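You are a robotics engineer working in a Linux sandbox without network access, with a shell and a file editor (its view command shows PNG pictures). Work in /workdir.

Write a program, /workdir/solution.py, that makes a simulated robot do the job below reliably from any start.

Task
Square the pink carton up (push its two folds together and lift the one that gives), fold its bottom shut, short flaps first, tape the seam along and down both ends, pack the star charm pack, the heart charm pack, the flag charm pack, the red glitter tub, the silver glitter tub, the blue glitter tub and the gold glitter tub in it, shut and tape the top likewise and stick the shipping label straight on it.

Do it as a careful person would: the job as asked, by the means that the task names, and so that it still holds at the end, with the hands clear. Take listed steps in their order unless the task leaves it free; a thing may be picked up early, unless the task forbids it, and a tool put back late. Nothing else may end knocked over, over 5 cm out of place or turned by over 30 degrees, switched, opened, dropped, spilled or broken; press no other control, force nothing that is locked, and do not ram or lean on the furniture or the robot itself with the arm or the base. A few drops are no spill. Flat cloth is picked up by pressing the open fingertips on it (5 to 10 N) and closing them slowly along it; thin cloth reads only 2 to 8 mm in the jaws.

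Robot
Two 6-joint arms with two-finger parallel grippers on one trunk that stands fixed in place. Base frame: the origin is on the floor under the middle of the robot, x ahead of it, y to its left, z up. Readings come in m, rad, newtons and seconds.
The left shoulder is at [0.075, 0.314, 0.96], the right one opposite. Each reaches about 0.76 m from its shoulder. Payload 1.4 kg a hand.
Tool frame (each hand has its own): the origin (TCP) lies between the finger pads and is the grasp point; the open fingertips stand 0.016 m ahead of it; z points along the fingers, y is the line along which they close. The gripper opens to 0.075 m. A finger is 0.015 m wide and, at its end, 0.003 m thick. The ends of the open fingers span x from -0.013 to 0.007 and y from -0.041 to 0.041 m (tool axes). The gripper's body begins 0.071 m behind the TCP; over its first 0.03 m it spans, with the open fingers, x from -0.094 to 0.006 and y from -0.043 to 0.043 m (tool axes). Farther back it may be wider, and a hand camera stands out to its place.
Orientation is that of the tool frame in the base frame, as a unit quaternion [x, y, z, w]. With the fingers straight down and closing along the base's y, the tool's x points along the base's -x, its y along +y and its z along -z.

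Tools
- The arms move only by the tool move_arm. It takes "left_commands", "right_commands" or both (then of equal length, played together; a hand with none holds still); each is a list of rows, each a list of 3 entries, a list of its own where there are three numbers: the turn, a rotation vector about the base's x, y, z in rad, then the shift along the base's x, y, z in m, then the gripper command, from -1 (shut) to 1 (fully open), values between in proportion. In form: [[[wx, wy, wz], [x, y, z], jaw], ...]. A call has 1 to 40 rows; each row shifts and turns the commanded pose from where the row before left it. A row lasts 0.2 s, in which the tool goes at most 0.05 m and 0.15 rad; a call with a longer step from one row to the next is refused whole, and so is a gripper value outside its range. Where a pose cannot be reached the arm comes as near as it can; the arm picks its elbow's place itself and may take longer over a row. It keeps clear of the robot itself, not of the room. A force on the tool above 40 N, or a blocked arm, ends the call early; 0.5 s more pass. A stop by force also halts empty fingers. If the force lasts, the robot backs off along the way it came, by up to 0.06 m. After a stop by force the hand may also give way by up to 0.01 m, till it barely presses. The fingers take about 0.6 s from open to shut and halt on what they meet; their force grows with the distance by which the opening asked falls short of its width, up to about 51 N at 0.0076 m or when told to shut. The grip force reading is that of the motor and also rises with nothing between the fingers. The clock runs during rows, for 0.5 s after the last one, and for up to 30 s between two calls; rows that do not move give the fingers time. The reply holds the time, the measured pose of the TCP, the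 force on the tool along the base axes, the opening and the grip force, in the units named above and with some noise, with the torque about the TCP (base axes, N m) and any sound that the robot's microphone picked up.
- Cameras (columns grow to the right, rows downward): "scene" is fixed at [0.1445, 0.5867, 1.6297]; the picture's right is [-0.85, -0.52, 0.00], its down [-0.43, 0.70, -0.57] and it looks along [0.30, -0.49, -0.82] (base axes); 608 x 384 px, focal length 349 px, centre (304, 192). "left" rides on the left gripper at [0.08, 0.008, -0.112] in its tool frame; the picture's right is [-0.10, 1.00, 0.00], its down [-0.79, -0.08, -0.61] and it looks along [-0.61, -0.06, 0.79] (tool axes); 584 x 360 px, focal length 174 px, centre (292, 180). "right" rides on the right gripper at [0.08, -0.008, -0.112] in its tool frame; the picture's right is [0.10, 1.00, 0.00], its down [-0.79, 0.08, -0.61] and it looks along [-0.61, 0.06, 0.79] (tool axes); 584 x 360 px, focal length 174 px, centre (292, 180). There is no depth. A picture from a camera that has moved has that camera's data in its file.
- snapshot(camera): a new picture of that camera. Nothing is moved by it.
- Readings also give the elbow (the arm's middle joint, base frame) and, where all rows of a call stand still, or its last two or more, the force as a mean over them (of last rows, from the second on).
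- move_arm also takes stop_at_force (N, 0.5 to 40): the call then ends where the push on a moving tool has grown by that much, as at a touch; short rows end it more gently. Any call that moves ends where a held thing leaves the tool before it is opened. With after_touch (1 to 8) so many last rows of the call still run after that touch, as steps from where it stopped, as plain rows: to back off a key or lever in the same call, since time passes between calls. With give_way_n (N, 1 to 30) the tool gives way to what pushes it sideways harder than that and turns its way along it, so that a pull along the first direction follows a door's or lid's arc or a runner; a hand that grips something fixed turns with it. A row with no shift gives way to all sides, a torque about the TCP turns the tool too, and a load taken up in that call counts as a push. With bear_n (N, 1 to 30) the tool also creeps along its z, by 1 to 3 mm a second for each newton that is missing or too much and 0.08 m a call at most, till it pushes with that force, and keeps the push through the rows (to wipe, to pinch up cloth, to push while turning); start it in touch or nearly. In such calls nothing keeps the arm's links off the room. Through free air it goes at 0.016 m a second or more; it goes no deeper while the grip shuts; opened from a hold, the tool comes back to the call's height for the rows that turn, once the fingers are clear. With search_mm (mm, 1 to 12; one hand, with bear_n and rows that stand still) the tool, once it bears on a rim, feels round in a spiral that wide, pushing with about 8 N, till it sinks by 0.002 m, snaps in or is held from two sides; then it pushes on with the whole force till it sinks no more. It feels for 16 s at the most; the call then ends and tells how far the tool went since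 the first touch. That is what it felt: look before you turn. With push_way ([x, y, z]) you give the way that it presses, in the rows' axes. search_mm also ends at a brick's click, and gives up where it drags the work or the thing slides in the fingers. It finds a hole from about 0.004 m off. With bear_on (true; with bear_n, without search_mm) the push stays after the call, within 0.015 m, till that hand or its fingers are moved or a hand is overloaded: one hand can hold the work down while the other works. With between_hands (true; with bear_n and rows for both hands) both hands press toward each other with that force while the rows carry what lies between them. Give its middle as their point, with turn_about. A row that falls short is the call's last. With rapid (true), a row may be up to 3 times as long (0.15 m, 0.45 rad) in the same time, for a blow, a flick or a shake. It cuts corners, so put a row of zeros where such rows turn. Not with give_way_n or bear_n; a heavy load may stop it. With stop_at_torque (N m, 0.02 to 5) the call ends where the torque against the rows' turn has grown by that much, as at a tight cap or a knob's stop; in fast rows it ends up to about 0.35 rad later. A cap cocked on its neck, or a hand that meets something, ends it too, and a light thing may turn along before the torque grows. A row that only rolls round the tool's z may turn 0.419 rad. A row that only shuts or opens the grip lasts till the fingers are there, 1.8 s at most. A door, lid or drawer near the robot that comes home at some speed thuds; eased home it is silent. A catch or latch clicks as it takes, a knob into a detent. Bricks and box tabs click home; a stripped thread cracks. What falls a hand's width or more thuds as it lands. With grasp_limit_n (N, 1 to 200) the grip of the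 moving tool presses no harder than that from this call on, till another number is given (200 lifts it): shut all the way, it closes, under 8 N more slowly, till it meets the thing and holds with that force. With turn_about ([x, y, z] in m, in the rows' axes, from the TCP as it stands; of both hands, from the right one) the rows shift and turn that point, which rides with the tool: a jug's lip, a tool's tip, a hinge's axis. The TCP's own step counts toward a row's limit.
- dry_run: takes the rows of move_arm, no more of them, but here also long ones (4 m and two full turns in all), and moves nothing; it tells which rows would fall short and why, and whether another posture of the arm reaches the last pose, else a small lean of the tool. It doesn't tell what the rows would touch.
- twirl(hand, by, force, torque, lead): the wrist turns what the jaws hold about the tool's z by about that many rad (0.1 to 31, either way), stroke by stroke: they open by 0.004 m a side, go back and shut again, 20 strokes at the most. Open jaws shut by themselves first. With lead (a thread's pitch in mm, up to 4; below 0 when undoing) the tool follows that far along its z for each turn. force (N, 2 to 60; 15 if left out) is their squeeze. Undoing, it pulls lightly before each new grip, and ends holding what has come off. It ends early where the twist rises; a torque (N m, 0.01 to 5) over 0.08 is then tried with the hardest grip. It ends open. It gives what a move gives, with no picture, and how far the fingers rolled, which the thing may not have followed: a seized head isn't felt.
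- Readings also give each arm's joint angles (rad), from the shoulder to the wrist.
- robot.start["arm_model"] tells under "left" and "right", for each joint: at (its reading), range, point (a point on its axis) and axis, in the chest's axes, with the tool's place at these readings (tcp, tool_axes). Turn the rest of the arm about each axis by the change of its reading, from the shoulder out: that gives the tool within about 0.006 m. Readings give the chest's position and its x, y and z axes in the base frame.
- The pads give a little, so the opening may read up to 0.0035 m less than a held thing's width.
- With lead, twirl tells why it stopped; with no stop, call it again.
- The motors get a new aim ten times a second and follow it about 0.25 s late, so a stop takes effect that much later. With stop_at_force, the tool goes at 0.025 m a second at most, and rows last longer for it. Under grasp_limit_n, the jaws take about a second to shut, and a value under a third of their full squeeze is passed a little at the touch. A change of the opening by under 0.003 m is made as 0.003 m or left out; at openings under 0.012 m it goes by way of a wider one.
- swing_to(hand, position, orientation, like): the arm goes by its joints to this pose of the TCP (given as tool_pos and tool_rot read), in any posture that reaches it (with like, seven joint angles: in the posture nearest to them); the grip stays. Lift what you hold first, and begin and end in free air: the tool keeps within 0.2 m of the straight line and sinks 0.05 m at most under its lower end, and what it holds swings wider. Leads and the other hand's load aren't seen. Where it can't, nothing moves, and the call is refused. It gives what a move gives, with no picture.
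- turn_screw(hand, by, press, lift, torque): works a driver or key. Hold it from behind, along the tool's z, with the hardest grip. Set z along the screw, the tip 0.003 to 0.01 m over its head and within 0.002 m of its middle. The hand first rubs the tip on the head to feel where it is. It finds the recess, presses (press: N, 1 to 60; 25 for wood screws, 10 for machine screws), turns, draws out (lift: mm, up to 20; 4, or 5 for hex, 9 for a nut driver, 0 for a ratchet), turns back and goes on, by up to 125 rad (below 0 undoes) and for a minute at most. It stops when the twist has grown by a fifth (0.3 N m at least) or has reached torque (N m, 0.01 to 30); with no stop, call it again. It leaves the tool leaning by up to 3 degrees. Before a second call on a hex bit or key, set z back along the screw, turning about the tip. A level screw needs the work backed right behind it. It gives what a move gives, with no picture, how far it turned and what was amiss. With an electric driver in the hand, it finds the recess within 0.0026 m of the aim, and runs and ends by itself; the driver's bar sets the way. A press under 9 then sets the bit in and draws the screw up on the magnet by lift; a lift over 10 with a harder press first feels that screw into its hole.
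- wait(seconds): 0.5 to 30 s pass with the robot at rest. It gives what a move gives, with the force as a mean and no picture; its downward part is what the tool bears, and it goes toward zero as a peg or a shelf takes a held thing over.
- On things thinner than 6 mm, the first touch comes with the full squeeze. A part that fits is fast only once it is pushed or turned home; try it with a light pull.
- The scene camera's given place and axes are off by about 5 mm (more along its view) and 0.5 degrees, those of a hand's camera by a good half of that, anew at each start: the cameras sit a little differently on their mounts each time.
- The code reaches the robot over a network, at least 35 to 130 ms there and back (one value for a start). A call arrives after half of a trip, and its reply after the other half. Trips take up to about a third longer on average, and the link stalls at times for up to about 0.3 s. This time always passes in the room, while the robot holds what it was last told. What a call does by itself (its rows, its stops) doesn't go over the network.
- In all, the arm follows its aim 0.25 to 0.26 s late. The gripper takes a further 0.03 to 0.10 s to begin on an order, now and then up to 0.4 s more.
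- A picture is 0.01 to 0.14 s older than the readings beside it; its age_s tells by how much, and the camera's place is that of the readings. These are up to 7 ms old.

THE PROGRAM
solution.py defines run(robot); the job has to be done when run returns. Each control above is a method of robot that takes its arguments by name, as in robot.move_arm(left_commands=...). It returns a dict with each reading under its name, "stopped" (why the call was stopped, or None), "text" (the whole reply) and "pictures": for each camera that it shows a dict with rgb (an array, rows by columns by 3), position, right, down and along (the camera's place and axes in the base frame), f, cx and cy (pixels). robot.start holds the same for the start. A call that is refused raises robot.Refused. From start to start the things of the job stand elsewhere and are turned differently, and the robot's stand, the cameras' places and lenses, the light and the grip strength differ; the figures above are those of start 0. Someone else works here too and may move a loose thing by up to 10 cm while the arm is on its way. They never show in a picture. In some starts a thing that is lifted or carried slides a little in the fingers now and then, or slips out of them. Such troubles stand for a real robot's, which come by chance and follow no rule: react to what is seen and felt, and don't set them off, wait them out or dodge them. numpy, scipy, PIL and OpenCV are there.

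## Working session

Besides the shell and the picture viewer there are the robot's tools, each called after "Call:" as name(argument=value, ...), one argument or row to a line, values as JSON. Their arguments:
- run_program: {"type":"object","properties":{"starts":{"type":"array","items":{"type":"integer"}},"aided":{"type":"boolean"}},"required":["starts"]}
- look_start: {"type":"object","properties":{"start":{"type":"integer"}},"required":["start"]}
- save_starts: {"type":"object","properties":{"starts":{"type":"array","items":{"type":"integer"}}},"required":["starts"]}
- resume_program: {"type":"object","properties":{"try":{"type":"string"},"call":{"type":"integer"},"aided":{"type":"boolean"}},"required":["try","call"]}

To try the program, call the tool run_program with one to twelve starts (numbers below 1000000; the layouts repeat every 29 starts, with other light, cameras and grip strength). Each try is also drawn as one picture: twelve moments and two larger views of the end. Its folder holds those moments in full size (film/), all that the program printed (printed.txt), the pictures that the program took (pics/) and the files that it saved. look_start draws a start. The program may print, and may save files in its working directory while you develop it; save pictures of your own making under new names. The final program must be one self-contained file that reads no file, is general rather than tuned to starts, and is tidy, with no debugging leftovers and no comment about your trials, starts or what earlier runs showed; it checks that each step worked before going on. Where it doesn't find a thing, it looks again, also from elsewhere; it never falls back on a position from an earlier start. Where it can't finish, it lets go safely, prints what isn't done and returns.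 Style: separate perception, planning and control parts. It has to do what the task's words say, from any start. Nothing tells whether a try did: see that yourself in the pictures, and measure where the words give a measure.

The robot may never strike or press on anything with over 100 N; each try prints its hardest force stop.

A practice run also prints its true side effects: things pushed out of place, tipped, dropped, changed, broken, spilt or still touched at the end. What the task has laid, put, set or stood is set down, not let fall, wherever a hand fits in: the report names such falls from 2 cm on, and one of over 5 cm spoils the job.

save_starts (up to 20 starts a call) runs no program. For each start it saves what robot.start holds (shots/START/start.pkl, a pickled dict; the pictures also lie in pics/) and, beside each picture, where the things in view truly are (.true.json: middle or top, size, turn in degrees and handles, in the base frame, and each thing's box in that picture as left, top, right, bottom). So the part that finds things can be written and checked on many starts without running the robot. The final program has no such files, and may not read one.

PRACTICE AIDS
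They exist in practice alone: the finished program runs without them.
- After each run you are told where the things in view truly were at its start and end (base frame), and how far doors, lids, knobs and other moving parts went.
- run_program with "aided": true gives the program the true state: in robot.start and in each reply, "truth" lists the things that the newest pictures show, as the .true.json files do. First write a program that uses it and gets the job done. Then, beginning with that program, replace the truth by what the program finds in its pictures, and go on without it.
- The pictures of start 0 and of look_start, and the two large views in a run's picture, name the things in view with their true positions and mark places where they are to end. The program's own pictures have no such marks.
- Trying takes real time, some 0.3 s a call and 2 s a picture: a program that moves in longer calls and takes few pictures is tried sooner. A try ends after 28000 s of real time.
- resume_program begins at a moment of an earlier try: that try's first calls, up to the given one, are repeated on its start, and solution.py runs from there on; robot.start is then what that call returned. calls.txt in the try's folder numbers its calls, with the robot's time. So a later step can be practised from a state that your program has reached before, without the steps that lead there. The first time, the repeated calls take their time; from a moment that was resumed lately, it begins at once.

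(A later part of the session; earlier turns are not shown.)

```bash
cd /workdir && grep -n "^def \|^class \|^[A-Z_]* = " prog/f_poses.py | tr '\n' ' ' | cut -c1-3000; echo; awk '/^def gun_grip/,/^class Strip|^def taping/' prog/f_poses.py | head -230
```

```text
7:REST = {hand: frame((0.3, 0.42 * SIDE[hand], 0.98), pointing(0, 20)) for hand in HANDS} 9:CALIBRATION = {"left": [(0.72, -0.03, 2.58, -0.67, 1.26, -1.58), (0.38, -0.25, 2.28, 0.17, 0.86, -0.66), 17:OVER_GOODS = [frame((x, 0.12, z), pointing(0, pitch)) for x, z, pitch in ((0.32, 0.92, 0), (0.46, 0.92, 12), (0.56, 0.93, 26))] 18:OVER_GUN = [frame((x, -0.56, 0.95), pointing(-20, pitch)) for x, pitch in ((0.36, 8), (0.5, 24))] 19:ROUND_GUN = [frame((x, y, 0.99), pointing(yaw, 32)) for x, y, yaw in ((0.45, -0.34, -20), (0.4, -0.66, -15))] 20:UNSURVEYED = FURNITURE + [Solid(frame(), (0.2, -1, 0), (1, 1, 0.83)), Solid(frame(), (0.6, -0.6, 0), (1, 0.1, 1.05))] 21:HOVER = 0.07 * Z 22:BRUSHING = -0.6 27:class Scene: 82:def room(hand, *poses): 86:def spheres_at(hand, T, opening, load=()): 90:def swept(hand, poses, opening): 96:def fingertips(T, opening): 101:def merit(hand, poses, solids, opening, enough=0.012): 113:def eye(target, distance, R): 118:def vantage(hand, carton, solids): 126:def past_far_end(carton, solids): 133:def overhead(place, solids): 140:def over_carton(hand, carton, solids): 147:def first_in_reach(hand, *poses): 152:def drawn_in(hand, T): 158:def retreat(hand, T, top): 166:def opening_for(thing): 170:def hover(T): 175:def comfort(hand, thing, T, solids): 179:def best_grasp(hand, thing, solids): 198:def best_release(hand, thing, grasp, places, solids, fits): 210:def stowing_grasp(thing, solids): 222:def access(thing, scene): 229:def footprint(thing): 233:def free_places(thing, scene, wanted, keep_out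): 244:TAPING = (180, -28) 245:WAYS = ((0, 15), (0, 28), (0, 0), (0, 42), (0, 51), TAPING, (180, -10), (180, 15)) 246:ALL_ROUND = range(0, 360, 15) 249:def gun_grip(way): 254:def gun_merit(G, way, scene): 259:def best_way(goal, scene): 264:def link(G, scene): 271:def gun_place(scene, keep_out, judge, yaws, roll=0): 289:def gun_berth(scene, keep_out, taping): 299:def stopover(goal, scene): 307:def erecting(scene, lying, upright_gun, held): 318:def swinging(scene): 338:class Tipping: 383:def fingertip(p, R, at=(0.0, 0.0)): 388:def touching(p, normal, R): 393:class Folds: 440:FLAP_GRIP = frame((-0.055, 0, 0), axes(X, y=-Z)) 443:def upper_flap_grip(carton): 451:def standing_grip(carton, flare, inward, rise): 457:def partway(carton, goal, s): 461:def apart(carton, other): 465:def squaring_place(scene): 477:def sliding(carton, hand, height=0.0): 486:def hinge_axes(carton, side): 492:def on_flap(carton, side, angle, R, reach, along, out=0.0): 498:def ramping(carton, side, angle, out=0.0): 508:def overbending(carton, hand, angle, out=0.0): 521:def between_flaps(carton, angle, height=0.0): 528:class FlapGrip: 540:def flap_push(carton, side, angle, rest): 545:def least_pitch(hand, pose, lowest, enough=0.22): 550:def pressing(carton, side, angle, out=0.0, rise=0.0): 559:def astride(carton, angle, height=0.0): 571:def crossing(carton): 577:def steadying(carton, height=0.0): 585:class Seam: 630:class Pinch: 660:def flaring(carton, hand, angle, off=0.0):

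def gun_grip(way):
    """The tool in the gun's frame."""
    return frame(Gun.GRIP, pointing(*way))


def gun_merit(G, way, scene):
    T = G @ gun_grip(way)
    return merit("right", [T, hover(T)], scene.solids("table", "gun"), 0.06)


def best_way(goal, scene):
    """The most comfortable way to carry the gun to a pose in one go, and its merit."""
    return max(((way, min(gun_merit(G, way, scene) for G in (scene.gun, goal))) for way in WAYS), key=lambda option: option[1])


def link(G, scene):
    """A judge of how comfortably the gun is carried between this pose and another."""
    merits = {way: gun_merit(G, way, scene) for way in WAYS}
    merits[max(merits, key=merits.get)] = 1.0
    return lambda other: max(min(here, gun_merit(other, way, scene)) for way, here in merits.items() if here > 0.1)


def gun_place(scene, keep_out, judge, yaws, roll=0):
    """The pose on the table, out of the way and not far from where the gun lies, that a judge likes best; or None."""
    dispenser = Solid(upright((scene.front + 0.27, scene.home[1, 3] - 0.15), 0), (0, -1, 0), (1, 0, 0.1))
    lying = frame(-Gun.GRIP * [1, 1, 0]) @ Gun.lying(roll)
    poses = np.array([upright((scene.front + x, y), yaw) @ lying
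                      for x, y, yaw in itertools.product(np.arange(0.03, 0.2, 0.02), np.arange(-0.8, -0.42, 0.02), yaws)])
    spheres = np.array([Gun.spheres(G) for G in poses])
    solids, bearing_parts = scene.solids("table", "gun") + keep_out + [dispenser], spheres[:, :None if roll else 4]
    free = np.min([(solid.distance(spheres[..., :3]) - spheres[..., 3]).min(1) for solid in solids], 0)
    on_table = (bearing_parts[..., 0] > scene.front + 0.025).all(1) & (bearing_parts[..., 1] > -0.81).all(1)
    worths = on_table * np.minimum(free / 0.03, 1 - 0.3 * np.linalg.norm(poses[:, :3, 3] - scene.gun[:3, 3], axis=1))
    best = 0.1, None
    for k in np.argsort(-worths):
        if worths[k] > 1.05 * best[0]:
            best = max(best, (worths[k] * judge(poses[k]), poses[k]), key=lambda option: option[0])
    return best[1]


def gun_berth(scene, keep_out, taping):
    """A place for the gun out of the way, and if asked for, handy for taking it up for taping; or None."""
    def handy(G):
        value = gun_merit(G, TAPING, scene)
        return value if value < 0.1 else min(value, max(reached(G), 0.25))

    reached = link(scene.gun, scene)
    return gun_place(scene, keep_out, handy if taping else reached, range(-10, 60, 5))


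def stopover(goal, scene):
    """Where the gun is to be laid next on its way to a pose: there, if one grip will do."""
    if best_way(goal, scene)[1] > BRUSHING:
        return goal
    first, second = link(scene.gun, scene), link(goal, scene)
    return gun_place(scene, [], lambda G: min(first(G), second(G)), ALL_ROUND)


def erecting(scene, lying, upright_gun, held):
    """The hand's pose, low over the free table near where the gun is kept, in which it holds the gun upright."""
    base, (here, there) = ARMS["right"].base, (apply(G, Gun.BALANCE) for G in (lying, upright_gun))
    options = []
    for share, height in itertools.product((0.15, 0.3, 0.0, 0.45), (0.045, 0.08)):
        place = here + share * (there - here)
        G = frame(R=rot(Z, bearing(place - base) - bearing(there - base))) @ upright_gun
        options.append(shifted(G, vec(*(place - apply(G, Gun.BALANCE))[:2], TABLE + height - apply(G, Gun.HULL)[:, 2].min())) @ held)
    return max(options, key=lambda T: min(room("right", T) / 8, clearance(spheres_at("right", T, 0, Gun.spheres(inv(held))), scene.solids()), 0.025))


def swinging(scene):
    """The arc on which the right hand's shut fingertips best swing the gun's handle round toward the robot, and its merit."""
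    def behind(point):
        def pose(pitch):
            return fingertip((*point[:2], TABLE + 0.011), pointing(bearing(point - ARMS["right"].base), pitch))

        return pose(least_pitch("right", lambda pitch: hover(pose(pitch)), 26, 0.15))

    G, solids, options = scene.gun, scene.solids("table", "gun"), []
    hub, nearer = apply(G, Gun.HUB), -np.sign(wrap(bearing(G[:, 0]) + 30))
    wedged = min(clearance(Gun.spheres(G)[:3], solids), 0)
    for (sense, worth), along, angle in itertools.product(((nearer, 1), (-nearer, 0.3)), (-0.12, -0.09), (64, 48, 32)):
        turned = [frame(hub, rot(Z, sense * part)) @ frame(-hub) @ G for part in range(-16, angle + 1, 16)]
        arc = [behind(apply(H, (along, Gun.GRIP[1], 0))) for H in turned]
        value = min(merit("right", arc + [hover(arc[0])], solids, 0), *(clearance(Gun.spheres(H)[3:], solids) / 0.012 + 0.4 for H in turned[2:]))
        shoving = wedged - min(clearance(Gun.spheres(H)[:3], solids) for H in turned[2:])
        options.append((arc, min(value, value * worth * angle / 64 * np.interp(shoving, [0, 0.025], [1, 0.05]))))
    return max(options, key=lambda option: option[1])


class Tipping:
    """How a fallen gun is got nearer to lying right: it is taken by the handle, rolled about that, and let tip over.

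    `grip` is the tool in the gun's frame, `rest` the pose in which the gun is to end, or None if there is no room for that.
    """

    OPENING = 0.068

    def __init__(self, scene):
        roll = Gun.attitude(scene.gun)
        *turn, self.after = Gun.TIPPING[roll]
        tipped, resting = Gun.lying(*turn), Gun.lying(self.after)
        pivot = Gun.HULL[apply(tipped, Gun.HULL)[:, 2].argmin()]
        self.lean = inv(resting) @ shifted(tipped, (apply(resting, pivot) - apply(tipped, pivot)) * [1, 1, 0])
        self.solids, self.rest = scene.solids("table", "gun"), None
        near = scene.solids("table", "gun") + Gun.solids(scene.gun)[:2] + [Solid(scene.gun, (-0.035, -0.035, -0.029), (0, 0.022, -0.026))]
        options = []
        for (along, worth), way in itertools.product(((-0.06, 1), (-0.075, 0.85), (-0.09, 0.7)), WAYS + ((180, -45), (0, -20))):
            T = scene.gun @ self.over(roll, along, way)
            value = merit("right", [T, hover(T)], near, self.OPENING)
            options.append((min(value, value * worth), along, way))
        for value, *self.hold in sorted(options, reverse=True)[:8]:
            if self.rest is None and value > BRUSHING:
                self.grip, self.freed = self.over(roll, *self.hold), self.over(self.after, *self.hold)
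                self.rest = gun_place(scene, [], self.comfort, ALL_ROUND, self.after)

    @staticmethod
    def over(roll, along, way):
        return frame((along, Gun.GRIP[1], 0), rot(X, -roll)) @ frame(0.002 * Z, pointing(*way))

    def release(self, rest):
        """The hand as it lets go, as it has rolled back round the handle, and clear above that."""
        return [rest @ self.lean @ self.grip, shifted(rest @ self.freed, 0.015 * Z), hover(rest @ self.freed)]

    def comfort(self, rest):
        poses = self.release(rest)
        value = merit("right", poses + [shifted(poses[0], 0.04 * Z), blend(*poses[:2], 0.5)], self.solids + [TABLE_TOP], self.OPENING)
        return value if value < 0.1 else min(value, clearance(Gun.spheres(rest @ self.lean), self.solids) / 0.02)


# ---------------------------------------------------------------------------------------------------------------------
# Planning: the hands on the carton
# ---------------------------------------------------------------------------------------------------------------------


def fingertip(p, R, at=(0.0, 0.0)):
    """The pose that brings a point of the fingertips' end to p."""
    return frame(p, R) @ frame(-TIP - vec(*at, 0))


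def touching(p, normal, R):
    """The pose in which the shut fingertips touch a surface at p."""
    return fingertip(p - min((TIP_CORNERS - TIP) @ R.T @ normal) * normal, R)


class Folds:
    """Poses at the two folds of the lying carton, by y and z across it; the right fingers cradle theirs as it rises."""

    LEFT, RIGHT, CRADLE, ARM = LONG / 2 + 0.002, -LONG / 2 - SHORT - 0.002, 0.05, SHORT + 0.002

    def __init__(self, carton):
        self.frame = upright(carton.place, carton.yaw + 90)
        self.across, self.hinge = self.frame[:3, 1], vec(-LONG / 2, 0.003)
        self.x, self.pitch, self.ease = np.interp(carton.place[0], [0.35, 0.5], [0.03, -0.02]), 20.0, 0.0
        while self.pitch < 40 and room("left", shifted(self.left(), HOVER)) < 0.25:
            self.pitch += 2
        while self.ease < 1.2 and room("right", shifted(self.right(), HOVER), self.lifting(60)[0]) < 0.12:
            self.ease += 0.1

    def left(self):
        """The left fingertip on the table beside its fold."""
        return self.frame @ fingertip((self.x, self.LEFT + 0.01, 0), pointing(15, self.pitch, -38), (0.007, -0.003))

    def right(self, y=RIGHT - 0.012, z=0.005, angle=0.0):
        """The corner of the right hand's lower finger at a point: to begin with, as high as the notch in the fold."""
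        risen = ramp(angle, 25, 75)
        R = pointing((12 - 8 * self.ease) * (1 - risen), 25 + 2 * self.ease - 10 * risen * (1 - self.ease), self.roll(angle))
        return self.frame @ fingertip((self.x, y, z), R, (-0.008, -self.CRADLE / 2))

    def roll(self, angle):
        return np.interp(angle, [20, 60, 90, 145], vec(35, 45, 45, 20) - self.ease * vec(9, 7, 0, 0))

    def room(self):
        """What the two hands take up beside the folds."""
        return swept("left", [self.left(), shifted(self.left(), 0.02 * self.across)], 0) + \
            swept("right", [self.right(), shifted(self.right(), -0.02 * self.across)], self.CRADLE)

    def feel(self, T):
        """Takes the place of the hinge from the pose in which the right finger touches its fold."""
        fold = apply(inv(self.frame) @ T, TIP + [-0.008, -self.CRADLE / 2, 0])[1:]
        self.hinge = fold + self.ARM * vec(cos(2), -sin(2))

    def lifting(self, angle, out=0.0):
        """The right hand's pose and push when its wall stands at an angle to the table."""
        fold = self.hinge + self.ARM * vec(-cos(angle), sin(angle))
        risen, roll = ramp(angle, 25, 75), self.roll(angle)
        depth = risen * self.CRADLE / 2 / np.tan(np.radians(max(angle, 90) / 2)) - out
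        p = fold + depth * vec(sin(roll), -cos(roll)) - ramp(angle, 60, 90) * self.CRADLE / 2 * vec(cos(roll), sin(roll))
        way = unit(vec(0, *(self.hinge + [LONG, 0] - fold)) if angle <= 100 else vec(0, 0.3, -1))
        return self.right(*p, angle), self.frame[:3, :3] @ way * np.interp(angle, [12, 30, 60, 100, 110], [20, 10, 4, 4, 6])


FLAP_GRIP = frame((-0.055, 0, 0), axes(X, y=-Z))


def upper_flap_grip(carton):
    """Poses in which the right hand takes the near flap of the lying carton's upper wall and bends it up."""
    edge = apply(carton.flap("left"), (0, 0, FLAP))
    R = rot(Z, carton.yaw + 90) @ rot(Y, 50) @ FLAP_GRIP[:3, :3]
    around = frame(edge + 0.018 * R[:, 2] - 0.02 * R[:, 1], R)
    return backed(around, 0.06), around, frame(edge + 0.02 * R[:, 2] + rot(Z, carton.yaw + 90) @ vec(0.012, 0, 0.05), R)


def standing_grip(carton, flare, inward, rise):
    """The hand on that same flap, now the standing carton's right one."""
    hinge = carton.frame() @ frame((0, inward - SHORT / 2 - BOARD / 2, 0.003 + rise))
    return hinge @ frame(R=rot(Z, -90) @ rot(Y, 90 + flare)) @ FLAP_GRIP


def partway(carton, goal, s):
    return replace(carton, place=carton.place + s * (goal.place - carton.place), yaw=carton.yaw + s * (goal.yaw - carton.yaw))


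def apart(carton, other):
    return np.linalg.norm(carton.place - other.place) > 0.01 or abs(carton.yaw - other.yaw) > 3


def squaring_place(scene):
    """The flat carton, slid as little as gives the hands room at its folds and at its near flap."""
    usual = replace(scene.carton, place=vec(max(0.43, scene.front + 0.15), -0.2), yaw=-90.0)
    for share, margin in ((0, 0.0), (0.5, 0.015), (0.75, 0.015)):
        carton = partway(scene.carton, usual, share)
        left = spheres_at("left", Folds(carton).left(), 0)
        right = np.vstack([spheres_at("right", T, 0.075) for T in upper_flap_grip(replace(carton, lean=6.0))])
        if min(clearance(left, STAND + scene.clutter), clearance(right, STAND) - 0.02) > margin:
            return carton
    return usual


def sliding(carton, hand, height=0.0):
    """A hand's shut fingertips on the flat carton, toward its own side."""
```

```bash
cd /workdir && cat prog/g_rig.py | sed -n 1,227p; sed -n 1,10p prog/h_eyes.py; cat prog/e_routes.py
```

```text
from f_poses import *
from scipy.spatial.transform import Rotation

# ---------------------------------------------------------------------------------------------------------------------
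# Control: the two soft arms, moved by true poses and by the forces they are to exert
# ---------------------------------------------------------------------------------------------------------------------

NO_PUSH = np.zeros(3)
OPEN, SHUT = 1.0, -1.0


class Trouble(Exception):
    """A step did not work."""


def expect(condition, complaint):
    if not condition:
        raise Trouble(complaint)


def read_pose(reply, hand):
    return frame(reply[hand + "_tool_pos"], Rotation.from_quat(reply[hand + "_tool_rot"]).as_matrix())


def jaw_for(opening):
    return float(np.clip(opening / 0.0375 - 1, -1, 1))


class Hand:
    """What one hand is told to do: its true pose (aim), its jaw and its push; `sent` is the pose the robot holds."""

    def __init__(self, arm, bias, read, opening):
        self.arm, self.bias, self.trim = arm, bias, np.zeros(6)
        self.aim, self.sent, self.jaw, self.push = bias.true(read), read, jaw_for(opening), NO_PUSH
        self.lapsed, self.adrift = None, True
        self.carry()

    def carry(self, load=(), weight=0.0, balance=TIP, point=TIP):
        """Declares the spheres round a load, its weight, its centre of mass and the point that pushes."""
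        self.load, self.weight, self.balance, self.point = load, weight, balance, point

    def effort(self, T, push):
        """The joint torques that bear the load and exert the push."""
        if not self.weight and not push.any():
            return np.zeros(6)
        q = self.arm.solve(T)[0]
        return self.arm.torques(q, self.point, push) + self.arm.torques(q, self.balance, self.weight * Z)

    def command(self, T, push):
        """The pose to send so that the soft, offset joints come to T under that effort."""
        return self.bias.read(T, self.trim + self.effort(T, push) * (1 / Arm.STIFFNESS + Arm.FLEX))

    def steps(self, rows):
        """The rows of move_arm that lead through the given absolute rows."""
        steps, self.lapsed = [], None
        for sent, self.jaw, self.aim, self.push in rows:
            distance, angle = gap(self.sent, sent)
            sent = blend(self.sent, sent, 1 / max(1, distance / 0.0499, angle / 0.1499))
            steps.append([rotvec(sent[:3, :3] @ self.sent[:3, :3].T).tolist(),
                          (sent[:3, 3] - self.sent[:3, 3]).tolist(), float(self.jaw)])
            self.sent = sent
        return steps

    def states(self, legs):
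        """The (pose, jaw, push) after each leg; a leg is a pose, a jaw value, a push or a tuple of these."""
        states = [(self.aim, self.jaw, self.push)]
        for leg in legs if isinstance(legs, list) else [legs]:
            parts = {np.ndim(part): part for part in (leg if isinstance(leg, tuple) else [leg])}
            pose, jaw, push = states[-1]
            states.append((parts.get(2, pose), parts.get(0, jaw), parts.get(1, NO_PUSH if 2 in parts else push)))
        return states


class Rig:
    """Moves the arms and takes pictures."""

    def __init__(self, robot, biases):
        self.robot, self.now, self.heard = robot, robot.start, ""
        self.hands = {name: Hand(ARMS[name], biases[name], read_pose(self.now, name), self.opening(name)) for name in HANDS}

    def pose(self, name):
        hand = self.hands[name]
        return hand.bias.true(read_pose(self.now, name), -Arm.FLEX * hand.effort(hand.aim, hand.push))

    def aim(self, name):
        return self.hands[name].aim

    def lag(self, name):
        return self.pose(name)[:3, 3] - self.aim(name)[:3, 3]

    def opening(self, name):
        return self.now[name + "_width"]

    def grips(self, name):
        """Tells whether something keeps the fingers wider than they are told to be."""
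        return jaw_for(self.opening(name) - 0.001) > self.hands[name].jaw

    def support(self, name):
        """The force with which a hand is pushed up."""
        return self.now[name + "_contact_force"][2]

    def spheres(self, name, loaded=True):
        return spheres_at(name, self.aim(name), self.opening(name), self.hands[name].load if loaded else ())

    def set_biases(self, biases):
        for name, hand in self.hands.items():
            hand.aim, hand.bias = biases[name].true(hand.bias.read(hand.aim)), biases[name]
            hand.arm.base = hand.bias.arm.base + hand.bias.shift

    def rows(self, plans, speed, turn):
        """Rows (sent pose, jaw, aim, push) for plans with equally many legs, which the hands run in step."""
        rows = {name: [] for name in plans}
        sent = {name: self.hands[name].sent for name in plans}
        for index in range(1, len(next(iter(plans.values())))):
            count, extra = 1, {}
            for name, states in plans.items():
                hand, (A, _, a), (B, _, b) = self.hands[name], states[index - 1], states[index]
                extra[name] = inv(hand.command(A, a)) @ sent[name]
                fine = [sent[name]] + [hand.command(blend(A, B, s), a + s * (b - a)) for s in (1 / 3, 2 / 3, 1)]
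                distance, angle = 3 * np.max(list(map(gap, fine, fine[1:])), 0)
                strain = abs(hand.bias.strain(fine[-1]) - hand.bias.strain(fine[0])).max()
                count = max(count, distance / 0.046, angle / 0.138, strain / 0.028, *(vec(*gap(A, B)) / vec(speed, turn) / 0.2))
            count = int(np.ceil(count - 1e-6))
            for name, states in plans.items():
                (A, _, a), (B, jaw, b) = states[index - 1], states[index]
                for s in np.arange(1, count + 1) / count:
                    T, push = blend(A, B, s), a + s * (b - a)
                    sent[name] = self.hands[name].command(T, push) @ blend(extra[name], np.eye(4), s)
                    rows[name].append((sent[name], jaw, T, push))
        return rows

    def move(self, legs, speed=0.23, turn=0.69, hold=0):
        """Runs the legs given for each hand, then `hold` rows at rest; raises Trouble if the robot ends them early."""
        plans = {name: self.hands[name].states(legs[name]) for name in legs}
        if len({len(states) for states in plans.values()}) == 1:
            rows = self.rows(plans, speed, turn)
        else:
            rows = {name: self.rows({name: states}, speed, turn)[name] for name, states in plans.items()}
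        count = max(map(len, rows.values())) + hold
        self.play({name: own + own[-1:] * (count - len(own)) for name, own in rows.items()}, count)

    def play(self, rows, count):
        first = 0
        while first < count:
            for name, hand in self.hands.items():
                if name not in rows and hand.lapsed is not None:
                    rows[name] = [hand.lapsed] * count
            commands = {name + "_commands": self.hands[name].steps(rows[name][first:first + 40]) for name in rows}
            self.now = self.robot.move_arm(**commands)
            self.heard += " " + str(self.now.get("heard", ""))
            why = self.now["stopped"] or next((key for key in self.now if "out of reach" in key), "")
            if not why:
                first += 40
                continue
            harmless = "left the tool" in why and not any(len(hand.load) for hand in self.hands.values())
            for name, hand in self.hands.items():
                if name not in rows:
                    hand.lapsed = (hand.sent, hand.jaw, hand.aim, hand.push)
                elif not harmless:
                    hand.aim, hand.push, hand.trim = self.pose(name), NO_PUSH, np.zeros(6)
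                hand.sent, hand.adrift = read_pose(self.now, name), True
            if not harmless:
                raise Trouble("the arm was stopped: " + why)
            row = re.search(r"row (\d+)", why)
            first = min(first + (int(row[1]) - 1 if row else 39), count - 1)

    def correct(self, *names, gain=0.8):
        """Leans the next commands against what the joints lag behind, up to a bounded effort."""
        for name in names:
            hand = self.hands[name]
            lag = hand.arm.solve(hand.aim)[0] - hand.arm.solve(self.pose(name))[0]
            hand.trim = np.clip(hand.trim + gain * lag, -Arm.EFFORT / Arm.STIFFNESS, Arm.EFFORT / Arm.STIFFNESS)

    def relax(self, *names):
        for name in names or HANDS:
            self.hands[name].trim = np.zeros(6)

    def slacken(self):
        """Gives up every push and aim: the hands are to stay where they are."""
        for name, hand in self.hands.items():
            hand.aim, hand.push, hand.trim, hand.lapsed = self.pose(name), NO_PUSH, np.zeros(6), None

    def track(self, legs, **pace):
        """Moves and then corrects the lag, so that a path of such moves is held under load."""
        self.move(legs, **pace)
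        self.correct(*legs)

    def touch_down(self, names, depth):
        """Lowers hands in small steps, each till it is felt to bear on something; tells whether all do within a depth."""
        free = {name: self.support(name) for name in names}
        for _ in range(round(depth / 0.002)):
            self.move({name: shifted(self.aim(name), -0.002 * Z) for name in free})
            free = {name: force for name, force in free.items() if self.support(name) < force + 6}
            if not free:
                return True
        return False

    def anchor(self, name):
        """In free air, makes the pose that the robot holds known again after a stop."""
        hand = self.hands[name]
        if hand.adrift:
            sent = hand.command(hand.aim, NO_PUSH)
            try:
                self.now = self.robot.swing_to(hand=name, position=sent[:3, 3].tolist(),
                                               orientation=Rotation.from_matrix(sent[:3, :3]).as_quat().tolist())
            except self.robot.Refused:
                return
            hand.sent, hand.lapsed, hand.adrift = sent, None, bool(self.now["stopped"])

    def travel(self, goals, solids, jaw=None):
        """Takes one or both hands to poses in free air, round the solids and each other."""
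        self.relax(*goals)
        legs = {}
        for name, goal in goals.items():
            hand, other, goal = self.hands[name], OTHER[name], drawn_in(name, goal)
            expect(room(name, goal) > 0, f"the {name} hand can't reach where it has to go")
            opening = self.opening(name) if jaw is None else (jaw + 1) * 0.0375
            obstacle = self.spheres(other) if other not in goals else None
            legs[name] = route(name, hand.aim, goal, solids, opening, hand.load, hand.balance if hand.weight > 1 else None, obstacle)
            if jaw is not None:
                legs[name][0] = (legs[name][0], jaw)
        self.move(legs, hold=1)
        for name in goals:
            self.anchor(name)

    def snapshot(self, camera):
        return self.robot.snapshot(camera=camera)["pictures"][camera]
from g_rig import *

# ---------------------------------------------------------------------------------------------------------------------
# Looking: moving the cameras to where they can see, and keeping the scene up to date
# ---------------------------------------------------------------------------------------------------------------------

LABEL_AREA = (0.45, -0.2), (0.85, 0.35)


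class Eyes:
from d_finders import *

# ---------------------------------------------------------------------------------------------------------------------
# Planning: ways through free air
# ---------------------------------------------------------------------------------------------------------------------

TABLE_TOP = Solid(frame(), (0.1, -1.5, 0.0), (1.5, 1.5, TABLE))
STAND = [Solid(frame(), (-0.5, -0.5, 0.0), (0.165, 0.5, 0.89)), Solid(frame(), (-0.3, -0.37, 0.0), (0.04, 0.37, 1.04))]
FURNITURE = [TABLE_TOP, *STAND]
ROW_SHIFT, ROW_TURN = 0.041, 0.123


def clearance(own, solids, other=None):
    """The least room between spheres and the solids or another set of spheres."""
    least = min((solid.distance(own[:, :3]) - own[:, 3]).min() for solid in solids)
    if other is not None:
        apart = np.linalg.norm(own[:, None, :3] - other[:, :3], axis=2) - own[:, 3:] - other[:, 3]
        least = min(least, apart.min())
    return least


def low_paths(arm, start, goal, balance, s):
    """Joint paths on which a load's centre of mass goes along a straight line, and then along ever higher arcs."""
    a, b = arm.solve(start)[0], arm.solve(goal)[0]
    line = np.outer(1 - s, apply(start, balance)) + np.outer(s, apply(goal, balance))
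    poses = [shifted(T, p - apply(T, balance)) for T, p in zip(map(arm.pose, a + np.outer(s, b - a)), line)]
    for rise in np.arange(0, 0.17, 0.02):
        path, rooms = zip(*(arm.solve(shifted(T, rise * share * Z)) for T, share in zip(poses, arch(s))))
        if min(rooms) > min(0.15, rooms[0] - 0.02, rooms[-1] - 0.02):
            yield np.array(path)


def raised_paths(arm, start, goal, s):
    """Joint paths that are straight, and then have the arm raised ever more."""
    a, b = arm.solve(start)[0], arm.solve(goal)[0]
    for rise, delay in [(0, 0)] + list(itertools.product((0.07, 0.14, 0.22, 0.32, 0.45, 0.6), (0, 0.2))):
        along = np.clip((s - delay) / (1 - 2 * delay), 0, 1)
        path = a + np.outer(along * along * (3 - 2 * along) if delay else along, b - a)
        path[:, 1] -= rise * arch(s)
        yield path


def arch(s):
    return np.sin(np.pi * s).clip(0) ** 0.7


def route(hand, start, goal, solids, opening, load=(), balance=None, other=None, margin=0.03):
    """Poses that lead from start to goal, no higher than the obstacles ask for; `balance` is the centre of a heavy load."""
    def free(q):
        return min(clearance(balls(hand, q, opening, load), solids, other), arm.outreach(q) - 0.02)

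    arm, s = ARMS[hand], np.linspace(0, 1, 33)
    first, last = (min(margin, free(arm.solve(T)[0]) - 0.002) for T in (start, goal))
    wanted = np.minimum(np.interp(s, [0.05, 0.2], [first, margin]), np.interp(s, [0.8, 0.95], [margin, last]))
    missing, way = np.inf, None
    for path in itertools.chain([] if balance is None else low_paths(arm, start, goal, balance, s), raised_paths(arm, start, goal, s)):
        short = max(room - free(q) for room, q in zip(wanted, path))
        if short < missing - 0.002:
            missing, way = short, path
        if missing <= 0:
            break
    poses = [arm.pose(q) for q in way]
    length = np.cumsum([0] + [max(shift / ROW_SHIFT, turn / ROW_TURN) for shift, turn in map(gap, poses, poses[1:])])
    marks = np.linspace(0, length[-1], int(np.ceil(length[-1])) + 1)[1:-1]
    return [arm.pose(vec(*(np.interp(mark, length, joint) for joint in way.T))) for mark in marks] + [goal]
```

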